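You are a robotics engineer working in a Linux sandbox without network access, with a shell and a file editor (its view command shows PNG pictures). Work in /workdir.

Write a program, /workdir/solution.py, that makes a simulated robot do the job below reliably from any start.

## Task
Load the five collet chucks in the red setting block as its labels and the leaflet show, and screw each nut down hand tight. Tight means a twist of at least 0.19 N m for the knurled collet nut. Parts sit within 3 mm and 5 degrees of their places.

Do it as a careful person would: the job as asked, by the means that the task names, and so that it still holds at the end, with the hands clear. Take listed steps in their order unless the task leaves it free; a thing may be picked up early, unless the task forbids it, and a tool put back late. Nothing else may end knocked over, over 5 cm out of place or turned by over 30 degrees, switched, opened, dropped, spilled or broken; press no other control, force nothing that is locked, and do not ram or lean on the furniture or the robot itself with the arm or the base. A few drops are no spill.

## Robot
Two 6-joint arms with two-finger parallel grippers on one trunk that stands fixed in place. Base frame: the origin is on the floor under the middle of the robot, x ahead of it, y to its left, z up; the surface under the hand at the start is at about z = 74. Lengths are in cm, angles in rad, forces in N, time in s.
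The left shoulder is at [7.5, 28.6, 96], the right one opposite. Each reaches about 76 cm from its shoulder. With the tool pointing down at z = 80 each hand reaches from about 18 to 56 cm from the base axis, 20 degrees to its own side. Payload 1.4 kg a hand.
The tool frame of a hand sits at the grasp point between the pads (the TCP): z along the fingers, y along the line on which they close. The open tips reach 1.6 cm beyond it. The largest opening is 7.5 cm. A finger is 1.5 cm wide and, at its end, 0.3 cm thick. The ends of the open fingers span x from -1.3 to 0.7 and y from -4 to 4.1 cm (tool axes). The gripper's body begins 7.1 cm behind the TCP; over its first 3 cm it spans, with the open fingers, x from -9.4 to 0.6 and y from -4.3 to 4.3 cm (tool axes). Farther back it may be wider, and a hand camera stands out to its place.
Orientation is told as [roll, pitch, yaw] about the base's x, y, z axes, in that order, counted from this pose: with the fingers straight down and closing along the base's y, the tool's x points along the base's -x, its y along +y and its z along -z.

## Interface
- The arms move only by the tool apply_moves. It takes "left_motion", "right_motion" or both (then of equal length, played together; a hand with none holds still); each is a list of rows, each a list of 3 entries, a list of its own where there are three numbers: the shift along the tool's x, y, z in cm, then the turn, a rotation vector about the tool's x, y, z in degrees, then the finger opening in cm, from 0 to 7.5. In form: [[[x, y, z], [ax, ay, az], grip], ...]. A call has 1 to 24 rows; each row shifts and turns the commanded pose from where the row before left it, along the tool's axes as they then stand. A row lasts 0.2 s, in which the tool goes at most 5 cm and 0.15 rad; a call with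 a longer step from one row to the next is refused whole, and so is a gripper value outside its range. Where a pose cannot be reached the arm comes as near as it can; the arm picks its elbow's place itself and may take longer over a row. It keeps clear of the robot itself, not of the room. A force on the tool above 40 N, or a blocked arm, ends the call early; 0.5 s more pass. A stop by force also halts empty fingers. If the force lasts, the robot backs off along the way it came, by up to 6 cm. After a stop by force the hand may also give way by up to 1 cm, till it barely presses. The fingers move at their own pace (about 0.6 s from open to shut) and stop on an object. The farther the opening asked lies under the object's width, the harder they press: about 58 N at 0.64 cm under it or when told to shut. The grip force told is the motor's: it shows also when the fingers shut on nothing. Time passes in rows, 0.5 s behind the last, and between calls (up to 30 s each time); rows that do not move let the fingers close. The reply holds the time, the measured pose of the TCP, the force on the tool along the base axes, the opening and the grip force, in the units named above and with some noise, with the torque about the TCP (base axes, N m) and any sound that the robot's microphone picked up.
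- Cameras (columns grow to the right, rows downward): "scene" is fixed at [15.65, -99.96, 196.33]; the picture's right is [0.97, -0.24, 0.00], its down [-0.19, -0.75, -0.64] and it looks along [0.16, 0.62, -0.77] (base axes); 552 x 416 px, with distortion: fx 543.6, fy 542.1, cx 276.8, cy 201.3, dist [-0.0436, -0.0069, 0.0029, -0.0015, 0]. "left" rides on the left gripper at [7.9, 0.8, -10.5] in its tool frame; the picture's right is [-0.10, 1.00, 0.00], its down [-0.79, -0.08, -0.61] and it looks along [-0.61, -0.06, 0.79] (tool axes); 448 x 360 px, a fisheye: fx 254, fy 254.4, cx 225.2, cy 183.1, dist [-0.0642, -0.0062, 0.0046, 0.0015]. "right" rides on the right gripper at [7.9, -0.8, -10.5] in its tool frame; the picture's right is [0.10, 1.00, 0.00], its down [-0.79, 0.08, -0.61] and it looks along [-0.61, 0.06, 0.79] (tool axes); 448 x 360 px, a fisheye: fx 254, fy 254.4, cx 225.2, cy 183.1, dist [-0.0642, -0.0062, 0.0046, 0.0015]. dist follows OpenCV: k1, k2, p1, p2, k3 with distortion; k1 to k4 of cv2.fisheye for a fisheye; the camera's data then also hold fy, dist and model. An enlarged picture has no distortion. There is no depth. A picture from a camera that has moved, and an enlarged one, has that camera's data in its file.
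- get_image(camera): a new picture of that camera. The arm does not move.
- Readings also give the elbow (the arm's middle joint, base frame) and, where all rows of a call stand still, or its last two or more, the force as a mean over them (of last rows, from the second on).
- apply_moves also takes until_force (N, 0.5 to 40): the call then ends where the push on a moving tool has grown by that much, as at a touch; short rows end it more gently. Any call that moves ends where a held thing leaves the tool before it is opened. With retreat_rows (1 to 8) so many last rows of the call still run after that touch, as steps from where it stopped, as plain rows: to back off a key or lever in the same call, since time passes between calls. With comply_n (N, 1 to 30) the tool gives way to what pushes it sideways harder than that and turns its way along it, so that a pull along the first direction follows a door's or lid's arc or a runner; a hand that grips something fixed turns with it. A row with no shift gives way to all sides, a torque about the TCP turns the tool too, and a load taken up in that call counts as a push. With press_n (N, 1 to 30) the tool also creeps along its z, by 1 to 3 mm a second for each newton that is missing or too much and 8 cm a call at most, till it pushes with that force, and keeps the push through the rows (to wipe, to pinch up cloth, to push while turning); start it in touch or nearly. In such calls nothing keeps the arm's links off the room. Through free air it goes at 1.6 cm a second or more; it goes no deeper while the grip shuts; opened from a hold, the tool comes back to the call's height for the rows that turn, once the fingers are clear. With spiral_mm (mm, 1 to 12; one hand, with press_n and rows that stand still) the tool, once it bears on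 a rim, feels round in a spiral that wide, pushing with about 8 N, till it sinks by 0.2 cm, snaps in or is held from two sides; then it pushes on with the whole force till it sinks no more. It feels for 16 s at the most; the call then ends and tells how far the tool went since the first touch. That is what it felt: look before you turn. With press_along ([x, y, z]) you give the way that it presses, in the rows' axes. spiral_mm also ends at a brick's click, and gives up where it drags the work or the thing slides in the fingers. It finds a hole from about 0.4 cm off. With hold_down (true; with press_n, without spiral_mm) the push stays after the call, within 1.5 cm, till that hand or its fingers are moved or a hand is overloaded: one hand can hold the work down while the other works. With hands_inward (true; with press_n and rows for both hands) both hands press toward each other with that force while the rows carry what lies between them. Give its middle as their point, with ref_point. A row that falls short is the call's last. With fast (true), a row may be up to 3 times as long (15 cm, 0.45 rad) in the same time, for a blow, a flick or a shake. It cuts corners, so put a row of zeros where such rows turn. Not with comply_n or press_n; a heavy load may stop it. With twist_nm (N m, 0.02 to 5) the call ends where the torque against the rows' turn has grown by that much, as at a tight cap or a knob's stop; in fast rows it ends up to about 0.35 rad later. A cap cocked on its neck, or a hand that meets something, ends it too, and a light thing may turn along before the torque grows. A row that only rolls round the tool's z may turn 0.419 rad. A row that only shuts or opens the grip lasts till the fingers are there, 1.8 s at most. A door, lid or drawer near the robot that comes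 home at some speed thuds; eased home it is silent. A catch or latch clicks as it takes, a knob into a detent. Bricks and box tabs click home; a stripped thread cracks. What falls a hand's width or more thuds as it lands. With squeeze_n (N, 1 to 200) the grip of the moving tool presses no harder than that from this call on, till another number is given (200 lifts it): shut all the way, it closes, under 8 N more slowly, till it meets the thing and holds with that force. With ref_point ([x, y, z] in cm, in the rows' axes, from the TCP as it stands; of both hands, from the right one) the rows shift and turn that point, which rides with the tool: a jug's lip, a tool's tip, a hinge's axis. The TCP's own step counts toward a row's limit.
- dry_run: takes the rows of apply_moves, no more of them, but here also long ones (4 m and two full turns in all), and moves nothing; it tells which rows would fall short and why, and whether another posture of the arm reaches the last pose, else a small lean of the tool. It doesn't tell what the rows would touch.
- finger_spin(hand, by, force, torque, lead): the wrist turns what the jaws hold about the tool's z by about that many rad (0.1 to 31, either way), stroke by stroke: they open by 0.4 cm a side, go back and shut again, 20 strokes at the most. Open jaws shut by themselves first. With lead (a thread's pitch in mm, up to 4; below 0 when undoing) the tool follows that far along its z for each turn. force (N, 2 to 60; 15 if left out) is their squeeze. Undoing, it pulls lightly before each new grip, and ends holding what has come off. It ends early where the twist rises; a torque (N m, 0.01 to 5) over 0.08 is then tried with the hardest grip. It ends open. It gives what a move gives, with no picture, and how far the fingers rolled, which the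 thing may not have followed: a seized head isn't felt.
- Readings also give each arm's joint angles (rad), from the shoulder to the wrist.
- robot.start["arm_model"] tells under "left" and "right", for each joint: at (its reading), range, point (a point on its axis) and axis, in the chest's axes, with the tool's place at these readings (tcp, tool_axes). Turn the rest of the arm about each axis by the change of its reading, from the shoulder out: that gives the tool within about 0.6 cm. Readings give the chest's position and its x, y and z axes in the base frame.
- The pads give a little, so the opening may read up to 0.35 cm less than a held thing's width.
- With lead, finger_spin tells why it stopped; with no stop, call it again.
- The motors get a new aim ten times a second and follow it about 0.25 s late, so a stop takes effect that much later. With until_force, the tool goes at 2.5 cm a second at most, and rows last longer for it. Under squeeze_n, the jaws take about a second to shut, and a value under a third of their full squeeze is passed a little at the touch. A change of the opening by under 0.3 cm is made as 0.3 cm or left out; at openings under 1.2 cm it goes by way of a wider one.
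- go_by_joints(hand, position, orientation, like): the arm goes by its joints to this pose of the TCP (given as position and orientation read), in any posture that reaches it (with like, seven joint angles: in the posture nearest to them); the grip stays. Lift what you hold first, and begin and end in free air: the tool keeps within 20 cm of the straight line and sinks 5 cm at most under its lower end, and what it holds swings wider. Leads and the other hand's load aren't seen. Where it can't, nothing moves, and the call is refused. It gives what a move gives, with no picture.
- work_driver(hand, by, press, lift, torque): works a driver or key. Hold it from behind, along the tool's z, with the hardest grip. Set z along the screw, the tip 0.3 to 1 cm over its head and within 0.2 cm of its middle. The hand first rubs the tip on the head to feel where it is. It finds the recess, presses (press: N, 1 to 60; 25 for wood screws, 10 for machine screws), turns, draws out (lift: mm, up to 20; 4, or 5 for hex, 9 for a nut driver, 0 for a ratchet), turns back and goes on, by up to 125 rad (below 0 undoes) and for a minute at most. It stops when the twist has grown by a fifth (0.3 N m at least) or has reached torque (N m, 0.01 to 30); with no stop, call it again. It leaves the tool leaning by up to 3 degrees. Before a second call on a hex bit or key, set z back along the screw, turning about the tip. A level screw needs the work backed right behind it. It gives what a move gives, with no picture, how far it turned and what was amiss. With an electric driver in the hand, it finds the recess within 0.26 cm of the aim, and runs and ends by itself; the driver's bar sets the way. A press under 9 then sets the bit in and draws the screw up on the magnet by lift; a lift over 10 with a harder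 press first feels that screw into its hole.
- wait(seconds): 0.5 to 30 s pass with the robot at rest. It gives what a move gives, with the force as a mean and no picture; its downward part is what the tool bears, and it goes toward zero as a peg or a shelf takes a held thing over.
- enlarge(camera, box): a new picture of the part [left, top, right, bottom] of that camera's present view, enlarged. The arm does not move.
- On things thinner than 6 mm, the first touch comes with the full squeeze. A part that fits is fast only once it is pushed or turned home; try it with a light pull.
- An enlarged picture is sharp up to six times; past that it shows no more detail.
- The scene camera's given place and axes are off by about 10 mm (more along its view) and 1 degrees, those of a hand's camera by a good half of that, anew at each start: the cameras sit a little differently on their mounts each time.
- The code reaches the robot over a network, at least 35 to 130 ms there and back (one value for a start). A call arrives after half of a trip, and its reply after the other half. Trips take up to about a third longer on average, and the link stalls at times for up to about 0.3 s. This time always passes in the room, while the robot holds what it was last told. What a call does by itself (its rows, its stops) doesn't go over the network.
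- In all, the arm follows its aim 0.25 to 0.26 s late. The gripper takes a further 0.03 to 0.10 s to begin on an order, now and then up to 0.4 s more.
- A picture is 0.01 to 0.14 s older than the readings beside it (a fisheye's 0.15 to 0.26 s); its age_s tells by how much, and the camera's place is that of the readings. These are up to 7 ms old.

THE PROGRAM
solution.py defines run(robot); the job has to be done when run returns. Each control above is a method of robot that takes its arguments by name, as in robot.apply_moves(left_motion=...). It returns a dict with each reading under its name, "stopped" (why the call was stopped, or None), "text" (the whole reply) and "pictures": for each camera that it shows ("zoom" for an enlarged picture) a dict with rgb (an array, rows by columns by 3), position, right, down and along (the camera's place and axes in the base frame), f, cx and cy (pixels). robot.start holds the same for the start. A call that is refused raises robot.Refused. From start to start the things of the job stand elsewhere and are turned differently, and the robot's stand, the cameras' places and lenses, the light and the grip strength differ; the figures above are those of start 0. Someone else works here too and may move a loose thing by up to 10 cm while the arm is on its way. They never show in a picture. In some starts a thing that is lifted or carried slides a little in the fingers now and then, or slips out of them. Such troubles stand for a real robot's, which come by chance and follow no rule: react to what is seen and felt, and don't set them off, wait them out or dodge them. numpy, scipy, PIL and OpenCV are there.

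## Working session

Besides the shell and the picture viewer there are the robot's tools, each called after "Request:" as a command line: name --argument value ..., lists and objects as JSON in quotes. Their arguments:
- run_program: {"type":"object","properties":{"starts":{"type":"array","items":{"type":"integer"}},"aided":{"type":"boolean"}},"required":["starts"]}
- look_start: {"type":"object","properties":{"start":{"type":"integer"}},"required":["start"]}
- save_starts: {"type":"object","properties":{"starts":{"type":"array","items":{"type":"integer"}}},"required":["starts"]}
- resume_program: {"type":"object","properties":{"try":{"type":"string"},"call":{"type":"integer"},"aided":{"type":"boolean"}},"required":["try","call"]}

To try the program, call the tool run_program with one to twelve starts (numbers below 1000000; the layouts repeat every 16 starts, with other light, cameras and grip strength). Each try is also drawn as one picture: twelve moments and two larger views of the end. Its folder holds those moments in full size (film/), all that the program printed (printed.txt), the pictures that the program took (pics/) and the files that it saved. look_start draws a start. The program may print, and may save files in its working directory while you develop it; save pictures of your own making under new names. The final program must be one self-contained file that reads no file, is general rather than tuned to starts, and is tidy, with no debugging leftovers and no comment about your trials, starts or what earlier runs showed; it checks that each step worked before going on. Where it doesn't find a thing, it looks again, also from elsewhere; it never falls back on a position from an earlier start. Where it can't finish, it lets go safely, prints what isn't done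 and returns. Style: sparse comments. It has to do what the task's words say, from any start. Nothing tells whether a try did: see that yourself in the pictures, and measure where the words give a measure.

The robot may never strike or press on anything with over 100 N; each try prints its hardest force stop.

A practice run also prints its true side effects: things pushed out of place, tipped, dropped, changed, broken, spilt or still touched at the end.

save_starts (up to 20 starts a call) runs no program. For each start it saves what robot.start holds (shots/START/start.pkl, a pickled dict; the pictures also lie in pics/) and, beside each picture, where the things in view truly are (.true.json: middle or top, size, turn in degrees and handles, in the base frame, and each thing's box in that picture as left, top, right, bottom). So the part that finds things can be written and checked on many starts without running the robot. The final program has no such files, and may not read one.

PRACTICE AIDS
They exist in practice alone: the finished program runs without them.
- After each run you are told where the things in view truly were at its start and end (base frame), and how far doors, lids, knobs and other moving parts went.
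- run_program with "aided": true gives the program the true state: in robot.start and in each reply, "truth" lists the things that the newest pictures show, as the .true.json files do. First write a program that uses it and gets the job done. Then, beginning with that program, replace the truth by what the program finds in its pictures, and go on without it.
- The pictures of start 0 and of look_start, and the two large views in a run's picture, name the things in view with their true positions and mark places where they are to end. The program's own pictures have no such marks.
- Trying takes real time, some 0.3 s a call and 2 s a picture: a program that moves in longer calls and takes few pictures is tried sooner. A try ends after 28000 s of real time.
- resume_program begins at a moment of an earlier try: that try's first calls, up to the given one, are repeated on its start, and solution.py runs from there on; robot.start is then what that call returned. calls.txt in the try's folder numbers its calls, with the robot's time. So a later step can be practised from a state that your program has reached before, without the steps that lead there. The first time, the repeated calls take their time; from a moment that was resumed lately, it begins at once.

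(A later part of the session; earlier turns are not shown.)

```bash
cd /workdir/dev; cat src/35_fit.py src/40_find.py
```

```text
# ---------------------------------------------------------------- fitting shapes to pictures

def leeway(shift, tilt=0.0, spin=0.0, axes=np.eye(3)):
    """Columns of likely shifts and turns: one standard deviation along and about each of these axes."""
    turns = np.r_[np.broadcast_to(tilt, 2), spin]
    return np.kron(np.eye(2), axes) * np.r_[np.broadcast_to(shift, 3), turns]


def moved(pose, step, centre):
    return shifted(swung(pose, turn(step[3:]), centre), step[:3])


def toned(view, step):
    shrink = max(step, 1.0)
    image = np.float32(255 * (np.arange(256) / 255) ** 0.6)[view.rgb]
    return cv2.GaussianBlur(image, (0, 0), 0.45 * shrink + 0.25)


class Probes:
    """A thing's edge points in one picture, and how they move with its pose."""

    def __init__(self, thing, view, centre, blockers, count):
        self.view, self.scale = view, view.f / max((centre - view.eye) @ view.pose[:3, 2], 5)
        extent = min(4 * thing.shape.hull[3:].sum(), 900 / self.scale)
        points, ways = thing.edges(view.eye, max(2.5 * extent / count, 2.5 / self.scale))
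        keep = view.inside(view.project(points), 4) & ((points - view.eye) @ view.pose[:3, 2] > 3)
        keep[keep] = ~hidden(points[keep], view.eye, [b for b in blockers + view.fingers if b is not thing])
        self.points, self.uv = points[keep], view.project(points[keep])
        self.along = unit(view.project(self.points + 0.01 * ways[keep]) - self.uv)
        self.normal = self.along[:, ::-1] * [-1, 1]
        rate = np.stack([view.project(self.points + 0.01 * a) - self.uv for a in np.eye(3)], -1) / 0.01
        self.rate = np.concatenate([rate, -rate @ skew(self.points - centre)], -1)

    def strength(self, steps, blur):
        """Mean contrast across the edges, for each of many changes of the pose."""
        image = toned(self.view, blur * self.scale)
        gx, gy = (cv2.Sobel(image, -1, *d) * max(blur * self.scale, 1.5) / 4 for d in ((1, 0), (0, 1)))
        ones = np.ones(3, np.float32)
        tensor = np.dstack([(gx * gx) @ ones, (gx * gy) @ ones, (gy * gy) @ ones])
        xx, xy, yy = np.moveaxis(sample(tensor, self.uv + np.moveaxis(self.rate @ steps.T, -1, 0)), -1, 0)
        nx, ny = np.float32(self.normal.T)
        square = np.maximum(nx * nx * xx + 2 * nx * ny * xy + ny * ny * yy, 0)
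        contrast = np.maximum(np.sqrt(square) - 1.5 * np.sqrt(abs(xx + yy - square)), 0)
        return (contrast / (contrast + 14)).sum(1)

    def peaks(self, reach):
        """Offsets (pixels) and weights of the edges found across each point."""
        step = max(reach * self.scale / 12, 0.7)
        half = max(int(reach * self.scale / step), 3) + 2
        grid = (np.arange(-half, half + 1)[:, None, None] * self.normal[:, None, None]
                + np.array([-1.4, 0, 1.4])[:, None] * self.along[:, None, None])
        colour = sample(toned(self.view, step), self.uv[:, None, None] + step * grid).mean(2)
        slope = norm(colour[:, 2:] - colour[:, :-2])
        before, here, after = slope[:, :-2], slope[:, 1:-1], slope[:, 2:]
        offsets = np.arange(2 - half, half - 1) + np.clip(0.5 * (after - before) / (2 * here - before - after + 1e-6), -1, 1)
        sharp = np.maximum(here - 0.6 * ndimage.uniform_filter1d(slope, 9)[:, 1:-1] - 0.6, 0)
        weights = ((here > before) & (here >= after)) * sharp / (sharp + 5)
        best = np.argsort(-weights, axis=1)[:, :4]
        return step * np.take_along_axis(offsets, best, 1), np.take_along_axis(weights, best, 1), step


def fit(thing, views, free, reach=0.5, slack=0.0, blockers=(), centre=None, count=220):
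    """Moves a thing, as far as free allows, until its edges meet those in the pictures.

    With slack, each camera may shift by about that much too. Gives the share of the edges that were met.
    """
    blockers, free = list(blockers), free[:, norm(free.T) > 0]
    local = carry(inverse(thing.pose), [thing.middle if centre is None else centre])[0]
    k = free.shape[1]
    state, met = np.zeros(k + 2 * len(views)), 0.0

    def shift(step):
        state[:] += step
        thing.pose = moved(thing.pose, free @ step[:k], thing.point(*local))
        for view, by in zip(views, step[k:].reshape(-1, 2)):
            view.pose = shifted(view.pose, -slack * view.pose[:3, :2] @ by)

    def probes():
        return [Probes(thing, view, thing.point(*local), blockers, count) for view in views]

    if reach > 0.35 and k:
        seen = [p for p in probes() if len(p.uv)]
        tries = np.random.default_rng(0).normal(size=(700, k))
        best = np.zeros(k)
        for wide, blur in ((1.0, reach / 5), (0.3, reach / 9)):
            options = best + wide * np.vstack([np.zeros(k), tries[:int(700 * wide)]])
            score = sum(p.strength(options @ free.T, blur) for p in seen) / (sum(len(p.uv) for p in seen) + 1)
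            best = options[np.argmax(score - 0.004 * (options ** 2).sum(1))]
        shift(np.r_[best, np.zeros(2 * len(views))])
    for near in [r for r in (0.45, 0.22) if r < 1.5 * reach] + [0.1]:
        rows, found, weights, fine = [], [], [], []
        for i, p in enumerate(probes()):
            if len(p.uv):
                offsets, strong, step = p.peaks(near)
                row = np.zeros((len(p.uv), len(state)))
                row[:, :k] = np.einsum("ni,nij->nj", p.normal, p.rate) @ free / p.scale
                row[:, k + 2 * i:k + 2 * i + 2] = p.normal * slack
                rows.append(row), found.append(offsets / p.scale), weights.append(strong)
                fine.append(np.full((len(row), 1), max(0.8 * step / p.scale, 0.018)))
        if not rows:
            return 0.0
        rows, found, weights, fine = map(np.vstack, (rows, found, weights, fine))
        step = np.zeros(len(state))
        for wide in near * np.geomspace(0.5, 0.08, 9):
            sigma = np.maximum(wide, fine)
            likely = weights * np.exp(-0.5 * ((found - (rows @ step)[:, None]) / sigma) ** 2)
            share = likely / (likely.sum(1, keepdims=True) + 0.12) / (3 * sigma ** 2)
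            step = np.linalg.solve((rows * share.sum(1)[:, None]).T @ rows + np.eye(len(state)),
                                   rows.T @ (share * found).sum(1) - state)
        met = np.minimum(likely.max(1) / 0.35, 1).sum() / max(len(rows), 25)
        shift(step)
    return float(met)


# ---------------------------------------------------------------- finding things

WOOD, DARK, STEEL, WHITE, RED, YELLOW, GREEN, BLUE, PURPLE, UNSEEN, ANY = range(11)
TINTS = {6: [RED], 8: [YELLOW], 9: [GREEN], 10: [BLUE], 12: [WHITE, STEEL]}
COATS = {6: [YELLOW], 8: [STEEL, WHITE, WOOD], 9: [DARK, STEEL], 10: [DARK], 12: [PURPLE]}
PAINT = {"block": (RED, DARK, DARK), "leaflet": (WHITE,), "rack": (BLUE,), "stand": (BLUE,), "strip": (BLUE,)}
CELL, SURE = 0.3, 0.45


def covered(view):
    """The pixels that the robot's hands and arms take up."""
    mask = np.zeros(view.rgb.shape[:2], np.uint8)
    for thing in view.fingers:
        for box in thing.shape.boxes:
            corners = carry(thing.pose, box[:3] + box[3:] * CUBE)
            if ((corners - view.eye) @ view.pose[:3, 2]).min() > 1:
                cv2.fillConvexPoly(mask, cv2.convexHull(np.int32(np.clip(view.project(corners), -4000, 4000))), 1)
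    return mask > 0


def colour_classes(view):
    """The class of each pixel, judged against the colour of the bench in the same picture."""
    spots = np.mgrid[24:71:1.5, -57:57:1.5, BENCH:BENCH + 1].reshape(3, -1).T
    uv = view.project(spots)
    seen = sample(view.rgb, uv[view.inside(uv) & (uv[:, 1] < 300) & ((spots - view.eye) @ view.pose[:3, 2] > 3)]).astype(float)
    seen = seen[(seen[:, 0] > 1.06 * seen[:, 2]) & (seen[:, 0] < 1.3 * seen[:, 1]) & (seen[:, 1] > 70)]
    if len(seen) < 10:
        return np.full(view.rgb.shape[:2], UNSEEN, np.uint8)
    wood = np.median(seen[seen[:, 1] >= np.percentile(seen[:, 1], 35)], axis=0)
    r, light, b = np.moveaxis(np.log((cv2.GaussianBlur(view.rgb, (0, 0), 0.5) + np.float32(12)) / np.float32(wood + 12)), -1, 0)
    r, b = r - light, b - light
    rules = [(r > 0.36, RED), ((r < -0.28) & (b < 0.1), GREEN), (b < -0.28, YELLOW), (b - r > 0.5, BLUE),
             ((b > 0.26) & (r > 0.05), PURPLE), (light + 1.6 * np.clip(0.13 - b, 0, 0.2) < -0.72, DARK),
             ((b > 0.065) & (light > -0.2), WHITE), (b > 0.065, STEEL)]
    out = np.select(*zip(*rules), WOOD).astype(np.uint8)
    out[covered(view)] = UNSEEN
    return out


def depth_picture(view, fixtures, bench):
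    """For every other pixel, the depth of the nearest fixture and the colour that it would show (any, off the bench)."""
    u, v = np.meshgrid(*(np.arange(0.5, n, 2, dtype=np.float32) for n in view.size))
    rays = np.dstack([(u - view.centre[0]) / view.f, (v - view.centre[1]) / view.f, np.ones_like(u)]).astype(np.float32)
    depth, tint = np.full(u.shape, 1e3, np.float32), np.full(u.shape, UNSEEN, np.uint8)
    if bench is not None:
        ways = rays @ view.pose[:3, :3].T
        tint[beyond(bench, view.eye + ways * (BENCH - view.eye[2]) / np.minimum(ways[..., 2:], -1e-3)) > 0] = ANY
    for thing in fixtures:
        local = inverse(thing.pose) @ view.pose
        pace = 1 / (rays @ np.float32(local[:3, :3].T) + np.float32(1e-7)).transpose(2, 0, 1)
        for box, colour in zip(thing.shape.boxes, PAINT[thing.kind]):
            middle = np.float32(box[:3] - local[:3, 3])[:, None, None] * pace
            half = np.float32(box[3:] + 0.1)[:, None, None] * abs(pace)
            near, far = (middle - half).max(0), (middle + half).min(0)
            hit = (near < far) & (near > 0) & (near < depth)
            depth[hit], tint[hit] = near[hit], colour
    return depth, tint


class Evidence:
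    """Votes of several pictures on the colour at any point, and maps of them over a patch of the bench."""

    def __init__(self, views, things=(), bench=None, middle=(46, 0), half=(38, 72)):
        self.views, self.pictures, self.known, self.layers = list(views), [], [], {}
        self.fixtures = [thing for thing in things if thing.kind in PAINT]
        ranges = (np.arange(m - h, m + h, CELL) for m, h in zip(middle, np.broadcast_to(half, 2)))
        self.grid = np.stack(np.meshgrid(*ranges, indexing="ij"), -1)
        self.ground, self.paint = np.full(self.grid.shape[:2], BENCH), np.full(self.grid.shape[:2], WOOD)
        self.usable = np.ones(self.ground.shape, bool) if bench is None else beyond(bench, self.grid) < 1.0
        for thing in self.fixtures:
            local = carry(inverse(thing.pose), self.at(BENCH))
            if thing.kind == "leaflet":
                self.usable &= (local[..., 0] < -1.5) | (abs(local[..., 1]) > 24.5)
                continue
            for box, colour in list(zip(thing.shape.boxes, PAINT[thing.kind]))[::-1]:
                inside = (abs(local[..., :2]) < box[3:5]).all(-1)
                self.ground[inside], self.paint[inside] = BENCH + box[2] + box[5], colour
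        for view in views:
            classes = colour_classes(view)
            depth, tint = (a.repeat(2, 0).repeat(2, 1) for a in depth_picture(view, self.fixtures, bench))
            classes[(classes == tint) | (tint == ANY) & np.isin(classes, (DARK, STEEL, WHITE, YELLOW))] += UNSEEN
            self.pictures.append((classes, depth.astype(np.float16)))
        self.explain([thing for thing in things if thing.kind not in PAINT])

    @property
    def things(self):
        return self.fixtures + self.known

    def at(self, height):
        return np.dstack([self.grid, np.broadcast_to(height, self.grid.shape[:2])])

    def spot(self, cell, height=0.0):
        return np.r_[self.grid[cell], self.ground[cell] + height]

    def explain(self, parts):
        """Takes the pixels of known parts out of the vote."""
        ring = about(Z, np.arange(10) * np.pi / 5)[..., 0]
        for part in parts:
            rings = carry(part.pose, np.array([ring * (r + 0.08) + z * Z for z, r in part.shape.outline]))
            for view, (classes, _) in zip(self.views, self.pictures):
                if (part.middle - view.eye) @ view.pose[:3, 2] > 7:
                    uv = np.int32(np.rint(view.project(rings)))
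                    for pair in np.concatenate([uv[:-1], uv[1:]], 1):
                        cv2.fillConvexPoly(classes, cv2.convexHull(pair), UNSEEN)
        self.known += parts
        self.layers = {} if parts else self.layers

    def layer(self, height):
        if height not in self.layers:
            self.layers[height] = np.float16(self.votes(self.at(self.ground + height))[0] * self.usable[..., None])
        return np.float32(self.layers[height])

    def solid(self, height):
        """The share of the pictures that see something other than the ground through each cell at this height."""
        votes = self.layer(height)
        others = (np.arange(UNSEEN) != WOOD) & (np.arange(UNSEEN) != self.paint[..., None])
        return (votes * others).sum(-1) * (self.ground < BENCH + 1)

    def votes(self, points, normals=None):
        flat = np.float32(points).reshape(-1, 3)
        tally = np.zeros((len(flat), 2 * UNSEEN + 1), np.float32)
        for view, (classes, depth) in zip(self.views, self.pictures):
            x, y, z = ((flat - np.float32(view.eye)) @ np.float32(view.pose[:3, :3])).T
            scale = np.float32(view.f) / np.maximum(z, 1)
            u, v = x * scale + np.float32(view.centre[0] + 0.5), y * scale + np.float32(view.centre[1] + 0.5)
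            which = np.nonzero((z > 8) & (u > 0) & (v > 0) & (u < view.size[0]) & (v < view.size[1]))[0]
            if normals is not None:
                which = which[(unit(view.eye - flat[which]) * normals[which]).sum(1) > 0.25]
            pixel = v[which].astype(int), u[which].astype(int)
            tally[which, classes[pixel]] += (z[which] < depth[pixel] + 0.5) * np.minimum(scale[which] / 8, 2) ** 2
        doubtful = tally[:, UNSEEN + 1:2 * UNSEEN]
        tally = tally[:, :UNSEEN] + 0.15 * np.pad(doubtful, ((0, 0), (1, 0)))
        weight = tally.sum(1, keepdims=True)
        return (tally / (weight + 0.15)).reshape(*np.shape(points)[:-1], UNSEEN), weight.reshape(np.shape(points)[:-1])

    def shares(self, thing, bands, rim=()):
        """How much of some bands (z, r) round a thing, and of some rings on its top, shows each colour."""
        out = about(Z, np.arange(12) * np.pi / 6)[..., 0]
        points = carry(thing.pose, np.vstack([out * r + z * Z for z, r in [*bands, *rim]]))
        votes, weight = self.votes(points, np.vstack([out] * len(bands) + [Z] * 12 * len(rim)) @ thing.pose[:3, :3].T)
        return weight @ votes / (weight.sum() + 0.5)


def bench_outline(evidence):
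    """The lines (a, b, c) that bound the bench's top."""
    wood = ndimage.binary_opening(evidence.layer(0.0)[..., WOOD] > 0.6, iterations=6)
    labels = ndimage.label(wood)[0]
    inner = labels[(abs(evidence.grid - (45, 0)) < (15, 40)).all(-1) & wood]
    return ConvexHull(cv2.boxPoints(cv2.minAreaRect(np.float32(evidence.grid[np.isin(labels, inner)])))).equations


def beyond(outline, points):
    return functools.reduce(np.maximum, (np.asarray(points)[..., :2] @ line[:2] + line[2] for line in outline))


def peaks(score, count, apart, least):
    score, out = np.array(score, np.float32), []
    while len(out) < count and score.max() > least:
        at = np.unravel_index(score.argmax(), score.shape)
        out.append(at)
        cv2.circle(score, (int(at[1]), int(at[0])), int(apart / CELL), -9, -1)
    return out


def matches(maps, patterns, reach, yaws=(0,)):
    """The best match of some patterns on some maps at each cell, and its yaw. A pattern is a function of x and y."""
    offsets = np.arange(-int(reach / CELL), int(reach / CELL) + 1) * CELL
    dx, dy = np.meshgrid(offsets, offsets, indexing="ij")
    best, best_yaw = np.full(maps[0].shape, -9, np.float32), np.zeros(maps[0].shape)
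    for yaw in yaws:
        x, y = dx * np.cos(yaw) + dy * np.sin(yaw), dy * np.cos(yaw) - dx * np.sin(yaw)
        score = 0
        for picture, pattern in zip(maps, patterns):
            inner, outer = pattern(x, y)
            outer = outer & ~inner
            score = score + cv2.filter2D(np.float32(picture), -1, np.float32(inner / inner.sum() - 0.7 * outer / max(outer.sum(), 1)))
        best_yaw[score > best] = yaw
        best = np.maximum(best, score)
    return best / len(maps), best_yaw


def best_views(thing, views, blockers, count=5):
    spots = np.vstack([thing.middle, (thing.corners + 2 * thing.middle) / 3])
    rated = []
    for view in views:
        seen = view.inside(view.project(spots)) & ((spots - view.eye) @ view.pose[:3, 2] > 5)
        if seen.any():
            seen &= ~hidden(spots, view.eye, [b for b in blockers if b is not thing] + view.fingers)
            rated.append((seen.mean() ** 2 * min(view.f / norm(thing.middle - view.eye), 25), view))
    rated.sort(key=lambda r: -r[0])
    return [view for rate, view in rated[:count] if rate > max(1, 0.35 * rated[0][0])]


def find_fixture(kind, evidence, others):
    shape = FIXTURES[kind]
    box = shape.boxes[0]
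    votes = evidence.votes(evidence.at(BENCH + box[2] + box[5]))[0][..., PAINT[kind][0]]
    for other in others:
        body = other.shape.boxes[0]
        votes[box_distance(carry(inverse(other.pose), evidence.at(BENCH + body[2])), body) < 0.2] = 0

    def pattern(x, y):
        holes = sum(np.hypot(x - a, y - b) < r for _, r, a, b in shape.rims) > 0
        return (abs(x) < box[3]) & (abs(y) < box[4]) & ~np.array(holes), (abs(x) < box[3] + 1.2) & (abs(y) < box[4] + 1.2)

    score, yaw = matches([votes], [pattern], np.hypot(box[3], box[4]) + 1.5, np.radians(np.arange(-90, 90, 3)))
    options = []
    for at, flip in itertools.product(peaks(score, 2, 3, 0.15), (0, np.pi) if shape is RACK else (0,)):
        thing = Thing(kind, shape, frame(about(Z, yaw[at] + flip), np.r_[evidence.grid[at], BENCH]))
        thing.rating = fit(thing, best_views(thing, evidence.views, others, 8), leeway(0.35, 0, 0.02), 0.8, blockers=others)
        options.append((thing.rating + score[at], thing))
    return max(options, key=lambda o: o[0])[1] if options else None


def find_leaflet(cloud, block):
    points = cloud[(abs(cloud[:, 0] - block.foot[0] - 26) < 20) & (abs(cloud[:, 2] - BENCH - 15) < 12)]
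    best = (11, None)
    for yaw in np.arange(-0.7, 0.7, 0.02):
        rot = about(Z, yaw) @ about(Y, np.radians(30))
        depth = points @ rot[:, 0]
        near = abs(depth[:, None] - depth) < 0.6
        if len(points) and near.sum(1).max() > best[0]:
            best = (near.sum(1).max(), rot, points[near[near.sum(1).argmax()]])
    if best[1] is None:
        return None
    local = best[2] @ best[1]
    local = local[abs(local[:, 1] - np.median(local[:, 1])) < 30]
    middle = best[1] @ [local[:, 0].mean(), (local[:, 1].min() + local[:, 1].max()) / 2, 0]
    return Thing("leaflet", LEAFLET, frame(best[1], middle + best[1][:, 2] * (BENCH - middle[2]) / best[1][2, 2]))


def find_fixtures(evidence, cloud):
    found = []
    for kind in FIXTURES:
        found += filter(None, [find_fixture(kind, evidence, found)])
    if not found or found[0].kind != "block":
        raise Trouble("the setting block is not in sight")
    return found + list(filter(None, [find_leaflet(cloud, found[0])]))


def read_labels(evidence, block):
    """The size that the colour of each pocket's label asks for."""
    band = np.array([(-3.2, y, z) for y in np.linspace(-2.4, 2.4, 13) for z in (6.0, 6.3, 6.6)])
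    votes = [evidence.votes(carry(block.pose, band + y * Y))[0].mean(0) for _, y in POCKETS]
    return max(itertools.permutations(SIZES), key=lambda sizes: sum(v[TINTS[size]].sum() for v, size in zip(votes, sizes)))


def lying(shape, middle, yaw, rise=0.0):
    rot = about(Z, yaw) @ about(Y, np.pi / 2 - rise)
    return frame(rot, middle - shape.length / 2 * rot[:, 2])


def chuck_rests(spot, yaw):
    """A chuck lies on its flange alone, or tipped onto its stud."""
    return [lying(CHUCK, np.r_[spot[:2], BENCH + height], yaw, rise) for height, rise in ((2.15, 0), (1.9, 0.227))]


def standing(shape, foot):
    """The poses of a part on its foot and on its head."""
    return [frame(pos=foot), frame(about(X, np.pi), foot + shape.length * Z)]


def disc(inner, outer):
    return lambda x, y: (np.hypot(x, y) < inner, np.hypot(x, y) < outer)


def outline_of(shape, border):
    def pattern(x, y):
        away = shape.distance(np.stack([y, 0 * y, x + shape.length / 2], -1)).clip(0) * (abs(y) > 0.8 * shape.radius * (shape is not CHUCK))
        away = np.maximum(away, abs(x) - shape.length / 2)
        return away <= 0.1, away < border
    return pattern


def chuck_dark(x, y):
    x = x + 6.25
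    return ((abs(x - 8.1) < 1) & (abs(y) < 2.1) | (abs(x - 9.7) < 0.6) & (abs(y) < 1.2) | (abs(x - 1.1) < 1.1) & (abs(y) < 0.45),
            (abs(x - 7) < 6.3) & (abs(y) < 2.9))


def guesses(kind, shape, evidence, count):
    """Groups of poses in which a part of this kind may lie or stand; of each group one may be right."""
    fixtures, spot = {thing.kind: thing for thing in evidence.fixtures}, evidence.spot
    yaws, flips = np.radians(np.arange(0, 180, 6)), (0, np.pi)
    if kind == "chuck":
        maps = [evidence.layer(2.0)[..., DARK] * (evidence.ground < BENCH + 1), evidence.solid(2.0)]
        score, yaw = matches(maps, [chuck_dark, outline_of(CHUCK, 1.2)], 8, np.r_[yaws, yaws + np.pi])
        for at in peaks(score, count + 4, 2, 0.2):
            yield chuck_rests(spot(at), yaw[at])
        for x, y in RACK_HOLES if "rack" in fixtures else ():
            yield [frame(pos=np.r_[fixtures["rack"].point(x, y, 0)[:2], BENCH + 0.72])]
        return
    if kind == "nut":
        score = matches([evidence.layer(h)[..., DARK] for h in (1.0, 2.0)], [disc(1.6, 2.8)] * 2, 3)[0]
        for at in peaks(score * (evidence.ground < BENCH + 1), count + 3, 2.2, 0.25):
            yield standing(NUT, spot(at))
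    if kind == "collet":
        for at in peaks(matches([evidence.solid(3.4)], [disc(0.8, 2)], 2)[0], count + 3, 1.5, 0.15):
            yield [frame(pos=spot(at))]
        for x, y in PEGS if "strip" in fixtures else ():
            yield [frame(pos=fixtures["strip"].point(x, y, 0.8))]
    score, yaw = matches([evidence.solid(round(shape.radius, 1))], [outline_of(shape, 1.0)], shape.length / 2 + 2, yaws)
    for at in peaks(score, count + 1, 1.5, 0.22):
        yield [lying(shape, spot(at, shape.radius), yaw[at] + flip) for flip in flips] + standing(shape, spot(at))[1:] * (kind == "collet")


def likeness(thing, evidence):
    """How well the colours agree with a part in this pose."""
    if thing.kind == "chuck":
        return min(evidence.shares(thing, [(7.5, 2.3), (8.85, 2.3), (9.7, 1.33)])[DARK],
                   1 - evidence.shares(thing, [(3.5, 1.07), (5.5, 1.37), (10.8, 1.33), (11.8, 1.38)])[[BLUE, RED]].sum())
    if thing.kind == "nut":
        return evidence.shares(thing, [(0.5, 1.75), (1.5, 1.75), (2.1, 1.6)])[DARK]
    if thing.kind == "collet":
        ring = evidence.shares(thing, [(2.9, 0.975)], [(3.66, 0.72), (3.66, 0.68)])
        body = evidence.shares(thing, [(0.8, 0.975), (1.6, 0.975)])
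        others = [tints[0] for size, tints in TINTS.items() if size not in (thing.size, 12)]
        return min(1.3 * ring[TINTS[thing.size]].sum() - 2 * ring[others].sum(), 1 - body[[RED, YELLOW, GREEN]].sum())
    return evidence.shares(thing, [(thing.shape.length - d, thing.shape.radius * 0.5) for d in (0.8, 1.5, 2.2)])[COATS[thing.size]].sum()


def freedom(thing, shift, rise=0.05):
    """Leeway of a part at rest."""
    if abs(thing.axis[2]) > 0.8:
        return leeway((shift, shift, rise), 0.012)
    return leeway((shift, shift, rise), (0, 0.012), shift * 1.2 / thing.shape.length, about(Z, heading(thing.axis)))


def clash(a, b):
    line = carry(a.pose, np.outer(np.linspace(0.1, 0.9, 7) * a.shape.length, Z))
    return b.distance(line).min() < 0.4 or norm(a.middle - b.middle) < 1.5


def rate(options, evidence, shift=0.25):
    """Fits the likeliest of these parts to the pictures; each gets a rating."""
    options = [(likeness(t, evidence), t) for t in options if not any(clash(t, k) for k in evidence.known)]
    options = [t for like, t in sorted(options, key=lambda o: -o[0])[:3] if like > max(0.2, 0.6 * max(o[0] for o in options))]
    views = options and best_views(options[0], evidence.views, evidence.things)
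    for thing in options if views else ():
        thing.rating = fit(thing, views, freedom(thing, shift), 2 * shift, blockers=evidence.things, count=120)
        thing.rating *= min(likeness(thing, evidence), 0.7) / 0.7
    return options


def find_in_stand(evidence, stand, sizes):
    """Which of these cutters stands in which hole."""
    table = {}
    for size, (x, y) in itertools.product(sizes, STAND_HOLES):
        cutter = new_part("cutter", size, frame(pos=stand.point(x, y, 0.4)))
        above = evidence.shares(cutter, [(cutter.shape.length + d, 0.1) for d in (0.7, 1.2)])[[DARK, YELLOW, PURPLE]].sum()
        rate([cutter], evidence, 0.1)
        cutter.rating *= 1 - above
        table[size, (x, y)] = cutter
    holes = max(itertools.permutations(STAND_HOLES, len(sizes)), key=lambda h: sum(table[key].rating for key in zip(sizes, h)))
    return [table[key] for key in zip(sizes, holes)]


def find_parts(evidence, missing):
    """Looks for these (kind, size) of parts; gives those that it is sure of, and the doubtful ones."""
    missing, sure, doubtful = list(missing), [], []

    def choose(rated, least=SURE):
        chosen = []
        for thing in sorted(rated, key=lambda t: -t.rating):
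            if thing.rating > 0.2 and (thing.kind, thing.size) in missing and not any(clash(thing, t) for t in chosen):
                (chosen if thing.rating > least else doubtful).append(thing)
                if thing.rating > least:
                    missing.remove((thing.kind, thing.size))
        evidence.explain(chosen)
        sure.extend(chosen)

    for stand in (t for t in evidence.fixtures if t.kind == "stand"):
        choose(find_in_stand(evidence, stand, [size for kind, size in missing if kind == "cutter"]), 0.3)
    for kind in ("chuck", "nut", "collet", "cutter"):
        wanted = [size for other, size in missing if other == kind]
        for sizes in [[size] for size in wanted] if kind == "cutter" else [set(wanted)] * bool(wanted):
            groups = guesses(kind, new_part(kind, min(sizes), None).shape, evidence, len(wanted))
            choose([t for poses in groups for t in rate([new_part(kind, size, pose) for pose in poses for size in sizes], evidence)])
    return sure, [t for t in doubtful if not any(clash(t, other) for other in sure)]


def leftovers(evidence):
    """Places where something unexplained shows, then places that no picture shows well; the largest first."""
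    low = ndimage.binary_erosion(evidence.usable & (evidence.ground < BENCH + 1), iterations=3)
    for part in evidence.known:
        low &= part.distance(evidence.at(part.middle[2])) > 1.0
    blind = np.clip(1 - evidence.votes(evidence.at(BENCH + 1.5))[1] / 1.5, 0, 1)
    odd = np.maximum(evidence.solid(1.0) - 0.3, evidence.solid(3.4)) * (1 - blind)
    return [evidence.spot(at, 1.5) for picture, least in ((odd, 0.15), (blind, 0.25))
            for at in peaks(cv2.blur(np.float32(picture * low), (7, 7)), 5, 7, least)]


def level(views, arms, tracks, tips, things):
    """Calibrates again, now with the known heights of things that rest on the bench."""
    rows, heights = [], []
    for thing in things:
        number = tracks[0].max() + 1 + len(heights)
        trials = [(views.index(view), copy.copy(view)) for view in best_views(thing, views, things, 7)]
        seen = [(number, i, trial.own_rays(trial.project(thing.middle))) for i, trial in trials
                if fit(thing, [trial], leeway(0), 0.35, 0.2, things, count=120) > 0.4]
        if len(seen) > 2:
            rows += seen
            heights.append((number, thing.middle[2] + BENCH - thing.foot[2]))
    if rows:
        adjust(views, arms, [np.concatenate([a, b]) for a, b in zip(tracks, zip(*rows))], tips, np.repeat([0.004, 0.002, 0.0012], 3), heights)
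    for thing in things:
        thing.pose[2, 3] = BENCH
        thing.rating = fit(thing, best_views(thing, views, things, 8), leeway((0.3, 0.3, 0), 0, 0.01), 0.6, blockers=things)


def slot_yaw(chuck, views, blockers):
    """The heading of the slots in an upright chuck's flange: there its top differs from its usual colour."""
    yaws, radii = np.radians(np.arange(360)), np.array([1.85, 1.95, 2.05, 2.15])
    points = chuck.foot + 9.1 * Z + radii[:, None, None] * about(Z, yaws)[..., 0]
    odd = np.zeros(points.shape[:2])
    for view in views:
        uv, scale = view.project(points), view.f / norm(chuck.middle - view.eye)
        seen = view.inside(uv) & ~hidden(points.reshape(-1, 3) + 0.1 * Z, view.eye, blockers + view.fingers).reshape(odd.shape)
        if seen.mean() > 0.2:
            colours = sample(toned(view, 0.04 * scale), uv)
            unlike = np.minimum(norm(colours - np.median(colours[seen], axis=0)) / 25, 1)
            odd += (unlike - 0.45) * seen * min(scale / 25, 1) * unit(view.eye - chuck.middle)[2] ** 2
    inside = abs(radii[:, None, None] * np.sin(yaws[:180, None] - yaws)) < 0.8
    return yaws[(inside * odd[:, None]).sum((0, 2)).argmax()]
```

```bash
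cd /workdir/dev; cat src/44_route.py src/45_plan.py src/50_body.py src/60_survey.py
```

```text
# ---------------------------------------------------------------- free ways and good views

RNG = np.random.default_rng(0)
NEVER = 99.0


def row_lengths(a, b):
    cosine = (np.einsum("...ij,...ij", a[..., :3, :3], b[..., :3, :3]) - 1) / 2
    return np.maximum(norm(a[..., :3, 3] - b[..., :3, 3]) / 4.6, np.arccos(np.clip(cosine, -1, 1)) / 0.138)


def route(arm, goal, balls, things, margin=2.5):
    """Joint angles on a free way to the goal, and a safe speed at each; None if there is no such way."""
    ends = np.array([arm.true_joints(), goal])
    tools = arm.forward(ends)
    steps = [(3, 0), (6, 0), (10, 0), (16, 0), (0, 4), (4, 4), (8, 6), (14, 8), (6, 12)]
    rise = np.array([0, -1, 0.2, 0.6, 0, 0])
    mixed = ends[0] + np.clip(RNG.random((70, 1)) + RNG.normal(0, 0.25, (70, 6)), 0, 1) * (ends[1] - ends[0])
    mixed[30:, 1:4] += RNG.random((40, 1)) ** 0.5 * ([-0.6, 1.7, 1.0] - mixed[30:, 1:4])
    straight = shifted(blend(*tools, 5)[:-1], np.multiply.outer([0, 5, 11], Z)[:, None])
    nearby = shifted(tools, RNG.normal([0, 0, 4], 4, (10, 2, 3)))
    nodes = np.vstack([arm.inverse(shifted(tools, up * Z - back * tools[:, :3, 2]))[0] for up, back in steps]
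                      + [arm.inverse(poses.reshape(-1, 4, 4))[0] for poses in (straight, nearby)]
                      + [ends + by * rise for by in (0.15, 0.3, 0.5, 0.8)]
                      + [mixed + 0.7 * RNG.random((70, 1)) * rise + RNG.normal(0, 0.2, (70, 6))])
    nodes = np.vstack([ends, nodes[arm.room(nodes) > 0.02]])
    at_ends, least_room = clearance(*arm_balls(arm, ends, balls), things, margin), min(arm.room(ends).min(), 0) - 0.01

    def spare(q):
        away = 4 * row_lengths(arm.forward(q)[:, None], tools)
        free = clearance(*arm_balls(arm, q, balls), things, 4.0)
        return free - np.minimum((at_ends - 0.2 + 0.2 * away).min(1), margin), free

    nodes = nodes[spare(nodes)[0] >= 0]
    thirds = arm.forward(nodes[:, None] + np.linspace(0, 1, 4)[:, None, None, None] * (nodes - nodes[:, None]))
    length = row_lengths(thirds[:-1], thirds[1:]).sum(0)
    cost, known = length + 1.5, {}
    for _ in range(250):
        far, before = dijkstra(cost, indices=0, return_predecessors=True)
        if far[1] > 900:
            return None
        path = [1]
        while path[0]:
            path.insert(0, before[path[0]])
        for i, j in zip(path, path[1:]):
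            if (i, j) not in known:
                q = np.linspace(nodes[i], nodes[j], int(4 * length[i, j]) + 3)[1:]
                over, free = spare(q)
                if over.min() < 0 or arm.room(q).min() < least_room:
                    cost[i, j] = cost[j, i] = 1000
                    break
                known[i, j] = q, free
        else:
            q, free = (np.concatenate(column) for column in zip(*(known[edge] for edge in zip(path, path[1:]))))
            return q, np.clip(0.15 + ndimage.minimum_filter1d(free, 5) / 5, 0.3, 0.95)
    return None


def vantage(arm, spots, things, blockers, unlike=(), steep=0.6, far=20.0):
    """Sets of joint angles from which an arm's camera sees these spots well, and from another side than some given eyes."""
    target, count = np.mean(spots, axis=0), 2500
    ways = unit(RNG.normal(size=(count, 3)))
    ways[:, 2] = abs(ways[:, 2])
    seen = unit(np.c_[RNG.uniform(-0.3, 0.3, count), RNG.uniform(-0.55, -0.25, count), np.ones(count)])
    own, world = across(seen), across(-ways) @ turn(ways * RNG.uniform(-np.pi, np.pi, (count, 1)))
    rot = np.swapaxes(np.concatenate([world, -ways[:, None]], 1), 1, 2) @ np.concatenate([own, seen[:, None]], 1)
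    q = arm.inverse(frame(rot, target + ways * RNG.uniform(far * 0.85, far + 22, (count, 1))) @ inverse(arm.mount))[0]
    q = np.vstack([arm.true_joints(), q[arm.room(q) > 0.1]])
    tools = arm.forward(q)
    eyes = tools @ arm.mount
    sight = eyes[:, :3, 3] - target
    cost = ((norm(sight) - far) / 14) ** 2 + 2 * (np.arcsin(unit(sight)[:, 2]) - steep) ** 2 + 0.2 * norm(q - q[0])
    for eye in unlike:
        cost += 2.5 * (unit(sight) @ unit(eye - target)) ** 4
    x, y, z = carry(inverse(eyes[0]), [target])[0]
    cost[0] += -0.5 if abs(x) < 0.55 * z and -0.65 * z < y < -0.15 * z else NEVER
    order = np.argsort(cost)
    order = order[clearance(*arm_balls(arm, q[order], hand_balls(arm.width)), things, 2.1) > 2.0]
    rated = []
    for i in order[:40]:
        if len(rated) < 3 or cost[i] < sorted(rated)[2][0]:
            rated.append((cost[i] + 6 * hidden(np.asarray(spots), eyes[i, :3, 3], blockers + finger_things(tools[i], arm.width)).mean(), i))
    return [q[i] for total, i in sorted(rated)[:4] if total < NEVER / 2]


# ---------------------------------------------------------------- choosing grips

STEP = np.radians(12)
SPINS = frame(about(Z, np.arange(30) * STEP))
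PADS = ((-0.35, 0.2, 0.0), (-0.1, 0.85, 0.25), (0.0, 1.15, 0.9))
LEAST = {False: 0.1, True: -0.25}
SPARE, BACK, HIGH_HOVER, AWKWARD = 1.2, 5.0, 2.2, 3.5


@dataclass(eq=False)
class Seat:
    """Where a part goes, what holds it there, and the heights above that where it enters and where it is let go."""
    place: np.ndarray
    holder: Thing = None
    mouth: float = 0.0
    drop: float = 0.0

    def pose(self, height=0.0):
        return shifted(self.place, height * Z)


@dataclass(eq=False)
class Move:
    cost: float
    arm: Arm
    part: Thing
    seat: Seat
    grip: np.ndarray
    width: float

    @property
    def height(self):
        """The height on the part at which the pads meet it."""
        heights = np.array([place[0] for place in grip_places(self.part.kind, self.part.shape)])
        local = carry(inverse(self.grip), np.outer(heights, Z))[:, None]
        return heights[norm(local - [(x, 0, z) for x, z, _ in PADS]).min(1).argmin()]


def grip_places(kind, shape):
    """Heights at which a part may be gripped, each with its width there and a cost."""
    if kind == "chuck":
        return [(10.7, 2.72, 0), (11.6, 2.76, 0.6), (8.1, 4.55, 0.8), (5.6, 2.85, 1.5)]
    heights = {"collet": (2.6, 1.8, 3.1), "nut": (1.25, 1.55, 1.8)}.get(kind) or (min(5.6, shape.length - 1.9), shape.length - 1.2)
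    return [(height, 2 * shape.radius, cost) for height, cost in zip(heights, (0, 0.4, 1.2))]


def grips_at(shape, places, lean, pad, spin=0.0, slant=0.0):
    """Tool poses in a part's frame, widths and costs. Pad runs from 0 (a deep grip) to 2 (by the very tips)."""
    height, width, cost = np.transpose(places)
    x, z, more = (np.interp(pad, range(len(PADS)), column) for column in np.transpose(PADS))
    rot = about(Z, spin) @ about(X, slant) @ about(Y, -lean) @ DOWN
    poses = frame(rot, np.outer(height, Z)) @ frame(pos=-np.outer(x, X) - np.outer(z, Z))
    width = width * np.cos(slant) + 2.2 * abs(np.sin(slant))
    balls = hand_balls(width + 0.5)
    free = shape.distance(carry(poses, balls[..., :3])) - balls[..., 3] + 0.05 * np.clip(1.45 - balls[..., 2], 0, 7)
    return poses, width, np.where(free.min(1) > 0.1, cost + more + 12 * np.square(slant), 2 * NEVER)


@functools.cache
def grip_table(kind, shape):
    """The plain ways to grip a part."""
    rows = itertools.product(grip_places(kind, shape), np.radians(np.arange(-170, 171, 10)), range(len(PADS)))
    table = grips_at(shape, *map(np.array, zip(*rows)))
    return tuple(column[table[2] < 1.6] for column in table)


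def backed(tool, by):
    return shifted(tool, by * unit(0.6 * Z - tool[..., :3, 2]))


def tool_costs(arm, tools, widths, lift, things, least, slack=0.0):
    """How awkward it is to close the hand in these poses and lift, or the reverse. Within slack, misses are graded."""
    out = np.full(len(tools), 2 * NEVER)
    at = np.nonzero((tools[:, 2, 2] < 0.2) & (abs(tools[:, 2, 1]) < 0.45))[0]
    tool, free = tools[at], np.ones(len(at))
    stages = [(tool, SPARE), (backed(tool, BACK), SPARE), (shifted(tool, lift * Z), 0), (backed(tool, 2), SPARE), (shifted(tool, lift / 2 * Z), 0)]
    joints, rooms = arm.inverse(np.array([pose for pose, _ in stages]))
    room = rooms.min(0)
    for q, (_, spare) in zip(joints, stages):
        alive = np.nonzero((room > 0.02 - slack / 10) & (free > least - slack))[0]
        for some in np.array_split(alive, len(alive) // 500 + 1):
            points, radii = arm_balls(arm, q[some], hand_balls(widths[at[some]] + spare))
            over_bench = (points[..., 2] - radii).min(1) - BENCH - 0.12
            free[some] = np.minimum(free[some], clearance(points, radii, things, 1.0, BENCH - 0.6))
            free[some] = np.minimum(free[some], np.where(over_bench < 0, least + over_bench, 1))
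    miss = np.maximum(10 * (0.02 - room), 0) + np.maximum(least - free, 0)
    cost = 0.5 * np.arccos(np.clip(-tool[:, 2, 2], -1, 1)) ** 2 + 8 * tool[:, 2, 1] ** 2 + 3 * (1 - free) ** 2 + 40 * np.maximum(0.25 - room, 0) ** 2
    out[at] = np.where(miss > 0, NEVER + miss, cost)
    return out


def grip_costs(arm, pose, table, lift, things, tight=False):
    """The costs of each grip of a table at each spin, for a part in this pose."""
    tools = (pose @ SPINS @ table[0][:, None]).reshape(-1, 4, 4)
    return tool_costs(arm, tools, np.repeat(table[1], len(SPINS)), lift, things, LEAST[tight]).reshape(-1, len(SPINS))


def tight_grips(arm, part, lift, things):
    """The best grips on a part in a tight spot that a random search finds; small parts may be gripped aslant."""
    places, most = np.array(grip_places(part.kind, part.shape)), 0.33 * (part.kind in ("collet", "nut"))
    low, high = np.array([-2.97, 0, -4, -most]), np.array([2.97, 2, 4, most])
    which, values = RNG.integers(len(places), size=8000), RNG.uniform(low, high, (8000, 4))
    for spread, keep in ((0.04, 60), (0.02, 40), (0.01, 24), (0.005, 16), (0, 12)):
        chunks = [grips_at(part.shape, places[which[i:i + 1000]], *values[i:i + 1000].T) for i in range(0, len(which), 1000)]
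        table = [np.concatenate(column) for column in zip(*chunks)]
        costs, fits = table[2].copy(), table[2] < NEVER
        costs[fits] += tool_costs(arm, part.pose @ table[0][fits], table[1][fits], lift, things, LEAST[True], 1.5)
        costs = np.where(costs > NEVER, costs - 0.9 * table[2] * fits, costs)
        best = np.argsort(costs)[:keep]
        steps = RNG.normal(0, spread, (20, keep, 4)) * [1, 4, 1, 3] * (high - low)
        steps[0] = 0
        which, values = np.tile(which[best], 20), np.clip(values[best] + steps, low, high).reshape(-1, 4)
    return tuple(column[best] for column in table)


def lift_for(part, things):
    """How far a part has to rise to come free of what it stands in or on."""
    if not part.upright:
        return 2.0
    heights = np.arange(0, 10, 0.25)
    line = part.foot + np.outer(heights, Z)
    held = np.any([thing.distance(line) < min(part.shape.radius, 1.0) + 0.06 for thing in things], axis=0)
    return max(2.0, heights[held].max(initial=0) + 1.1)


class Planner:
    """Weighs ways to move parts among things that stand still. Whim varies the choice after a failure."""

    def __init__(self, arms, things, bench, whim=0.0):
        self.arms, self.things, self.bench, self.whim, self.known = arms, things + [TRUNK], bench, whim, {}

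    def others(self, part):
        return [thing for thing in self.things if thing is not part]

    def table(self, arm, part, tight):
        if tight and (arm, part) not in self.known:
            self.known[arm, part] = tight_grips(arm, part, lift_for(part, self.others(part)), self.others(part))
        return self.known[arm, part] if tight else grip_table(part.kind, part.shape)

    def costs(self, arm, part, pose, lift, tight=False):
        key = arm, part if tight else part.shape, pose.tobytes(), lift
            costs = grip_costs(arm, pose, self.table(arm, part, tight), lift, self.others(part), tight)
            self.known[key] = costs + self.whim * (RNG.random((len(costs), 1)) + RNG.random(len(SPINS)) + RNG.random())

    def takes(self, arm, part, tight=False, pose=None):
        lift = lift_for(part, self.others(part)) if pose is None else 2.0
        return self.costs(arm, part, part.pose if pose is None else pose, lift, tight) + self.table(arm, part, tight)[2][:, None]

    def least_take(self, part, tight=False):
        return min(self.takes(arm, part, tight).min() for arm in self.arms)

    def move(self, part, seat, tight=False, pose=None):
        """The least awkward way to bring a part straight to a seat."""
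        moves, lift = [], seat.mouth - seat.drop + HIGH_HOVER if seat.holder else 2.0
        for arm in self.arms:
            grips, widths, _ = self.table(arm, part, tight)
            take = self.takes(arm, part, tight, pose)
            total = take.min(1)
            if total.min() < NEVER:
                total = total + self.costs(arm, part, seat.pose(seat.drop), lift, tight).min(1)
            best = total.argmin()
            moves.append(Move(total[best], arm, part, seat, SPINS[take[best].argmin()] @ grips[best], widths[best]))
        return min(moves, key=lambda move: move.cost)

    def rests(self, part, count):
        """Free places on the bench where a part could be put down."""
        others, seats = self.others(part), []
        for _ in range(400):
            spot = np.r_[RNG.uniform(24, 54), RNG.normal(0.7 * part.middle[1], 16), BENCH]
            flat = part.kind in ("chuck", "cutter") or (part.axis[2] < 0.5 and len(seats) % 2)
            yaw = RNG.normal(np.pi, 1.0)
            pose = lying(part.shape, spot + part.shape.radius * Z, yaw) if flat else frame(pos=spot)
            balls = part_balls(part, pose)
            if beyond(self.bench, spot) < (-7 if flat else -4) and clearance(balls[:, :3], balls[:, 3], others, 3.0, 0) > 2.0:
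                seats.append(Seat(pose))
                if len(seats) == count:
                    break
        return seats

    def relay(self, part, seats, tight=False):
        """The best move to a place on the bench from which a part can go on to one of these seats."""
        best = None
        for tried, rest in enumerate(self.rests(part, 36) if self.least_take(part, tight) < NEVER else ()):
            move = self.move(part, rest, tight)
            if move.cost < NEVER:
                move.cost += min(20, *(self.move(part, seat, pose=rest.place).cost for seat in seats))
                best = move if best is None or move.cost < best.cost else best
            if best and best.cost < self.least_take(part, tight) + 1.2 + 0.2 * tried:
                break
        return best

    def turn(self, part, angle):
        """The best grip for turning a seated part by up to this angle; gives the move and the angle of one stroke."""
        grips, widths, grip_cost = grip_table(part.kind, part.shape)
        options, sign = [], int(np.sign(angle))
        for arm in self.arms:
            worst = costs = self.costs(arm, part, part.pose, 0.3) + grip_cost[:, None]
            for steps in range(1, int(np.ceil(abs(angle) / STEP)) + 1):
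                worst = np.maximum(worst, np.roll(costs, -sign * steps, 1))
                grip, spin = np.unravel_index(worst.argmin(), worst.shape)
                stroke = min(steps * STEP, abs(angle))
                move = Move(worst[grip, spin] + 2 * abs(angle) / stroke, arm, part, None, SPINS[spin] @ grips[grip], widths[grip])
                options.append((move, sign * stroke))
        return min(options, key=lambda option: option[0].cost)


# ---------------------------------------------------------------- moving and looking

WIDE = (76, 0, 374, 230)


class Body:
    """The robot's controls, in terms of true poses."""

    def __init__(self, robot):
        self.robot, self.reply = robot, robot.start
        self.arms = [Arm(name, robot.start) for name in ("left", "right")]
        self.lens = {arm: robot.start["pictures"][arm.name] for arm in self.arms}

    def other(self, arm):
        return self.arms[arm is self.arms[0]]

    def take(self, reply):
        self.reply = reply
        for arm in self.arms:
            arm.read = arm.pose_in(reply)
            arm.follow(arm.joints_read(arm.read))
            arm.width = reply[arm.name + "_width"]
        return reply

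    def wait(self, seconds=0.5):
        return self.take(self.robot.wait(seconds=seconds))

    @staticmethod
    def paced(arm, way, speed, weight, fresh, count=None):
        """Commands and likely readings, one a row, along a list of true joint angles; it starts and ends gently."""
        q = np.vstack([arm.true_joints()] + list(way))
        q = np.vstack([np.linspace(a, b, 8, endpoint=False) for a, b in zip(q[:-1], q[1:])] + [q[-1:]])
        aims, readings = arm.commands(q, arm.weight if weight is None else weight, fresh)
        tools = arm.forward(aims)
        along = np.r_[0, np.cumsum(row_lengths(tools[:-1], tools[1:]) / np.repeat(np.broadcast_to(speed, len(way)), 8) + 1e-7)]
        count = count or int(np.ceil(along[-1] + (1.5 if along[-1] > 0.5 else 0)))
        steps = np.ones(count)
        steps[[0, -1]] = 0.4 if count > 2 else 1
        at = np.cumsum(steps) / steps.sum() * along[-1]
        rows = np.stack([np.interp(at, along, column) for column in np.hstack([aims, readings]).T], -1)
        return rows[:, :6], rows[:, 6:]

    def drive(self, ways, speed=0.95, weight=None, fresh=False, **options):
        """Runs the arms through lists of true joint angles; gives the reason if it was stopped."""
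        count = max(len(self.paced(arm, way, speed, weight, fresh)[0]) for arm, way in ways.items())
        aims, readings = {}, {}
        for arm, way in ways.items():
            aims[arm], readings[arm] = self.paced(arm, way, speed, weight, fresh, count)
            arm.weight = arm.weight if weight is None else weight
        for part in (slice(first, first + 24) for first in range(0, count, 24)):
            rows = {}
            for arm, q in aims.items():
                poses, arm.aim = arm.forward(np.vstack([arm.aim, q[part]])), q[part][-1]
                rows[arm.name + "_motion"] = [[m[:3, 3].tolist(), np.degrees(turn_vector(m[:3, :3])).tolist(), arm.grip]
                                              for m in inverse(poses[:-1]) @ poses[1:]]
            reply = self.robot.apply_moves(**rows, **options)
            stopped = reply["stopped"] or "out of reach" in reply["text"] and "out of reach"
            for arm in readings if not stopped else ():
                for q in readings[arm][part][:-2]:
                    arm.follow(q)
            self.take(reply)
            if stopped:
                for arm in aims:
                    arm.assume_free()
                return stopped
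        return None

    def set_grip(self, arm, width, **options):
        arm.grip = float(np.clip(width, 0, 7.5))
        return self.take(self.robot.apply_moves(**{arm.name + "_motion": [[[0, 0, 0], [0, 0, 0], arm.grip]]}, **options))

    def look(self, arm, box=WIDE):
        return View(self.robot.enlarge(camera=arm.name, box=list(box))["pictures"]["zoom"], arm)

    def look_at(self, arm, points, margin=1.0):
        """The sharpest picture that shows these points with a margin round them."""
        lens, c = self.lens[arm], carry(inverse(arm.camera()), np.reshape(points, (-1, 3)))
        flat, pad = c[:, :2] / np.maximum(c[:, 2:], 1), margin / max(c[:, 2].min(), 1)
        low, high = flat.min(0) - pad, flat.max(0) + pad
        middle, half = (low + high) / 2, max((high - low).max() / 2, 0.15)
        size = np.array(lens["rgb"].shape[1::-1])
        aim = np.clip(fisheye_pixels(lens, np.r_[middle, 1.0]), 12, size - 12)
        box = None
        for reach in np.linspace(8, 190, 92):
            box = np.r_[np.maximum(aim - reach, 0), np.minimum(aim + reach, size)]
            corners = np.array([box[[i, j]] for i in (0, 2) for j in (1, 3)])
            spans = cv2.fisheye.undistortPoints(
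                corners[None], np.array([[lens["f"], 0, lens["cx"]], [0, lens["fy"], lens["cy"]], [0, 0, 1]]),
                np.asarray(lens["dist"], float))[0]
            got = np.ptp(spans, axis=0).max() / 2
            if got >= half + abs((spans.min(0) + spans.max(0)) / 2 - middle).max():
                break
        return self.look(arm, np.round(box).astype(int).tolist())


# ---------------------------------------------------------------- survey

MIRROR = np.array([-1, 1, 1, 1, -1, -1])
SURVEY = np.array([
    [-0.59, 0.16, 1.81, 0.70, -0.57, -1.72], [-0.46, 0.44, 1.50, 1.03, 0.06, -1.73],
    [-0.49, -0.37, 1.75, 1.31, 0.54, -1.21], [-1.10, -0.11, 2.20, 1.37, 0.53, 0.20],
    [-0.54, 0.58, 1.20, 1.24, -0.23, 1.26], [-0.07, 0.05, 2.04, 0.51, 0.22, 1.25],
    [0.22, 0.17, 1.52, 1.19, 0.13, 1.90], [0.72, -0.73, 2.38, 0.89, -0.27, 1.71],
    [0.65, 0.55, 1.15, 1.14, -0.45, 1.55], [0.60, 0.27, 1.07, 1.30, -0.49, -0.01],
    [0.88, 0.00, 2.02, 1.30, -0.62, -0.18], [0.34, 0.26, 1.64, 1.19, -0.46, -1.76]])
PARK = np.array([0.55, -0.55, 2.0, 1.35, 0.0, 0.0])


def own_side(arm, q):
    return q if arm.side > 0 else q * MIRROR
```

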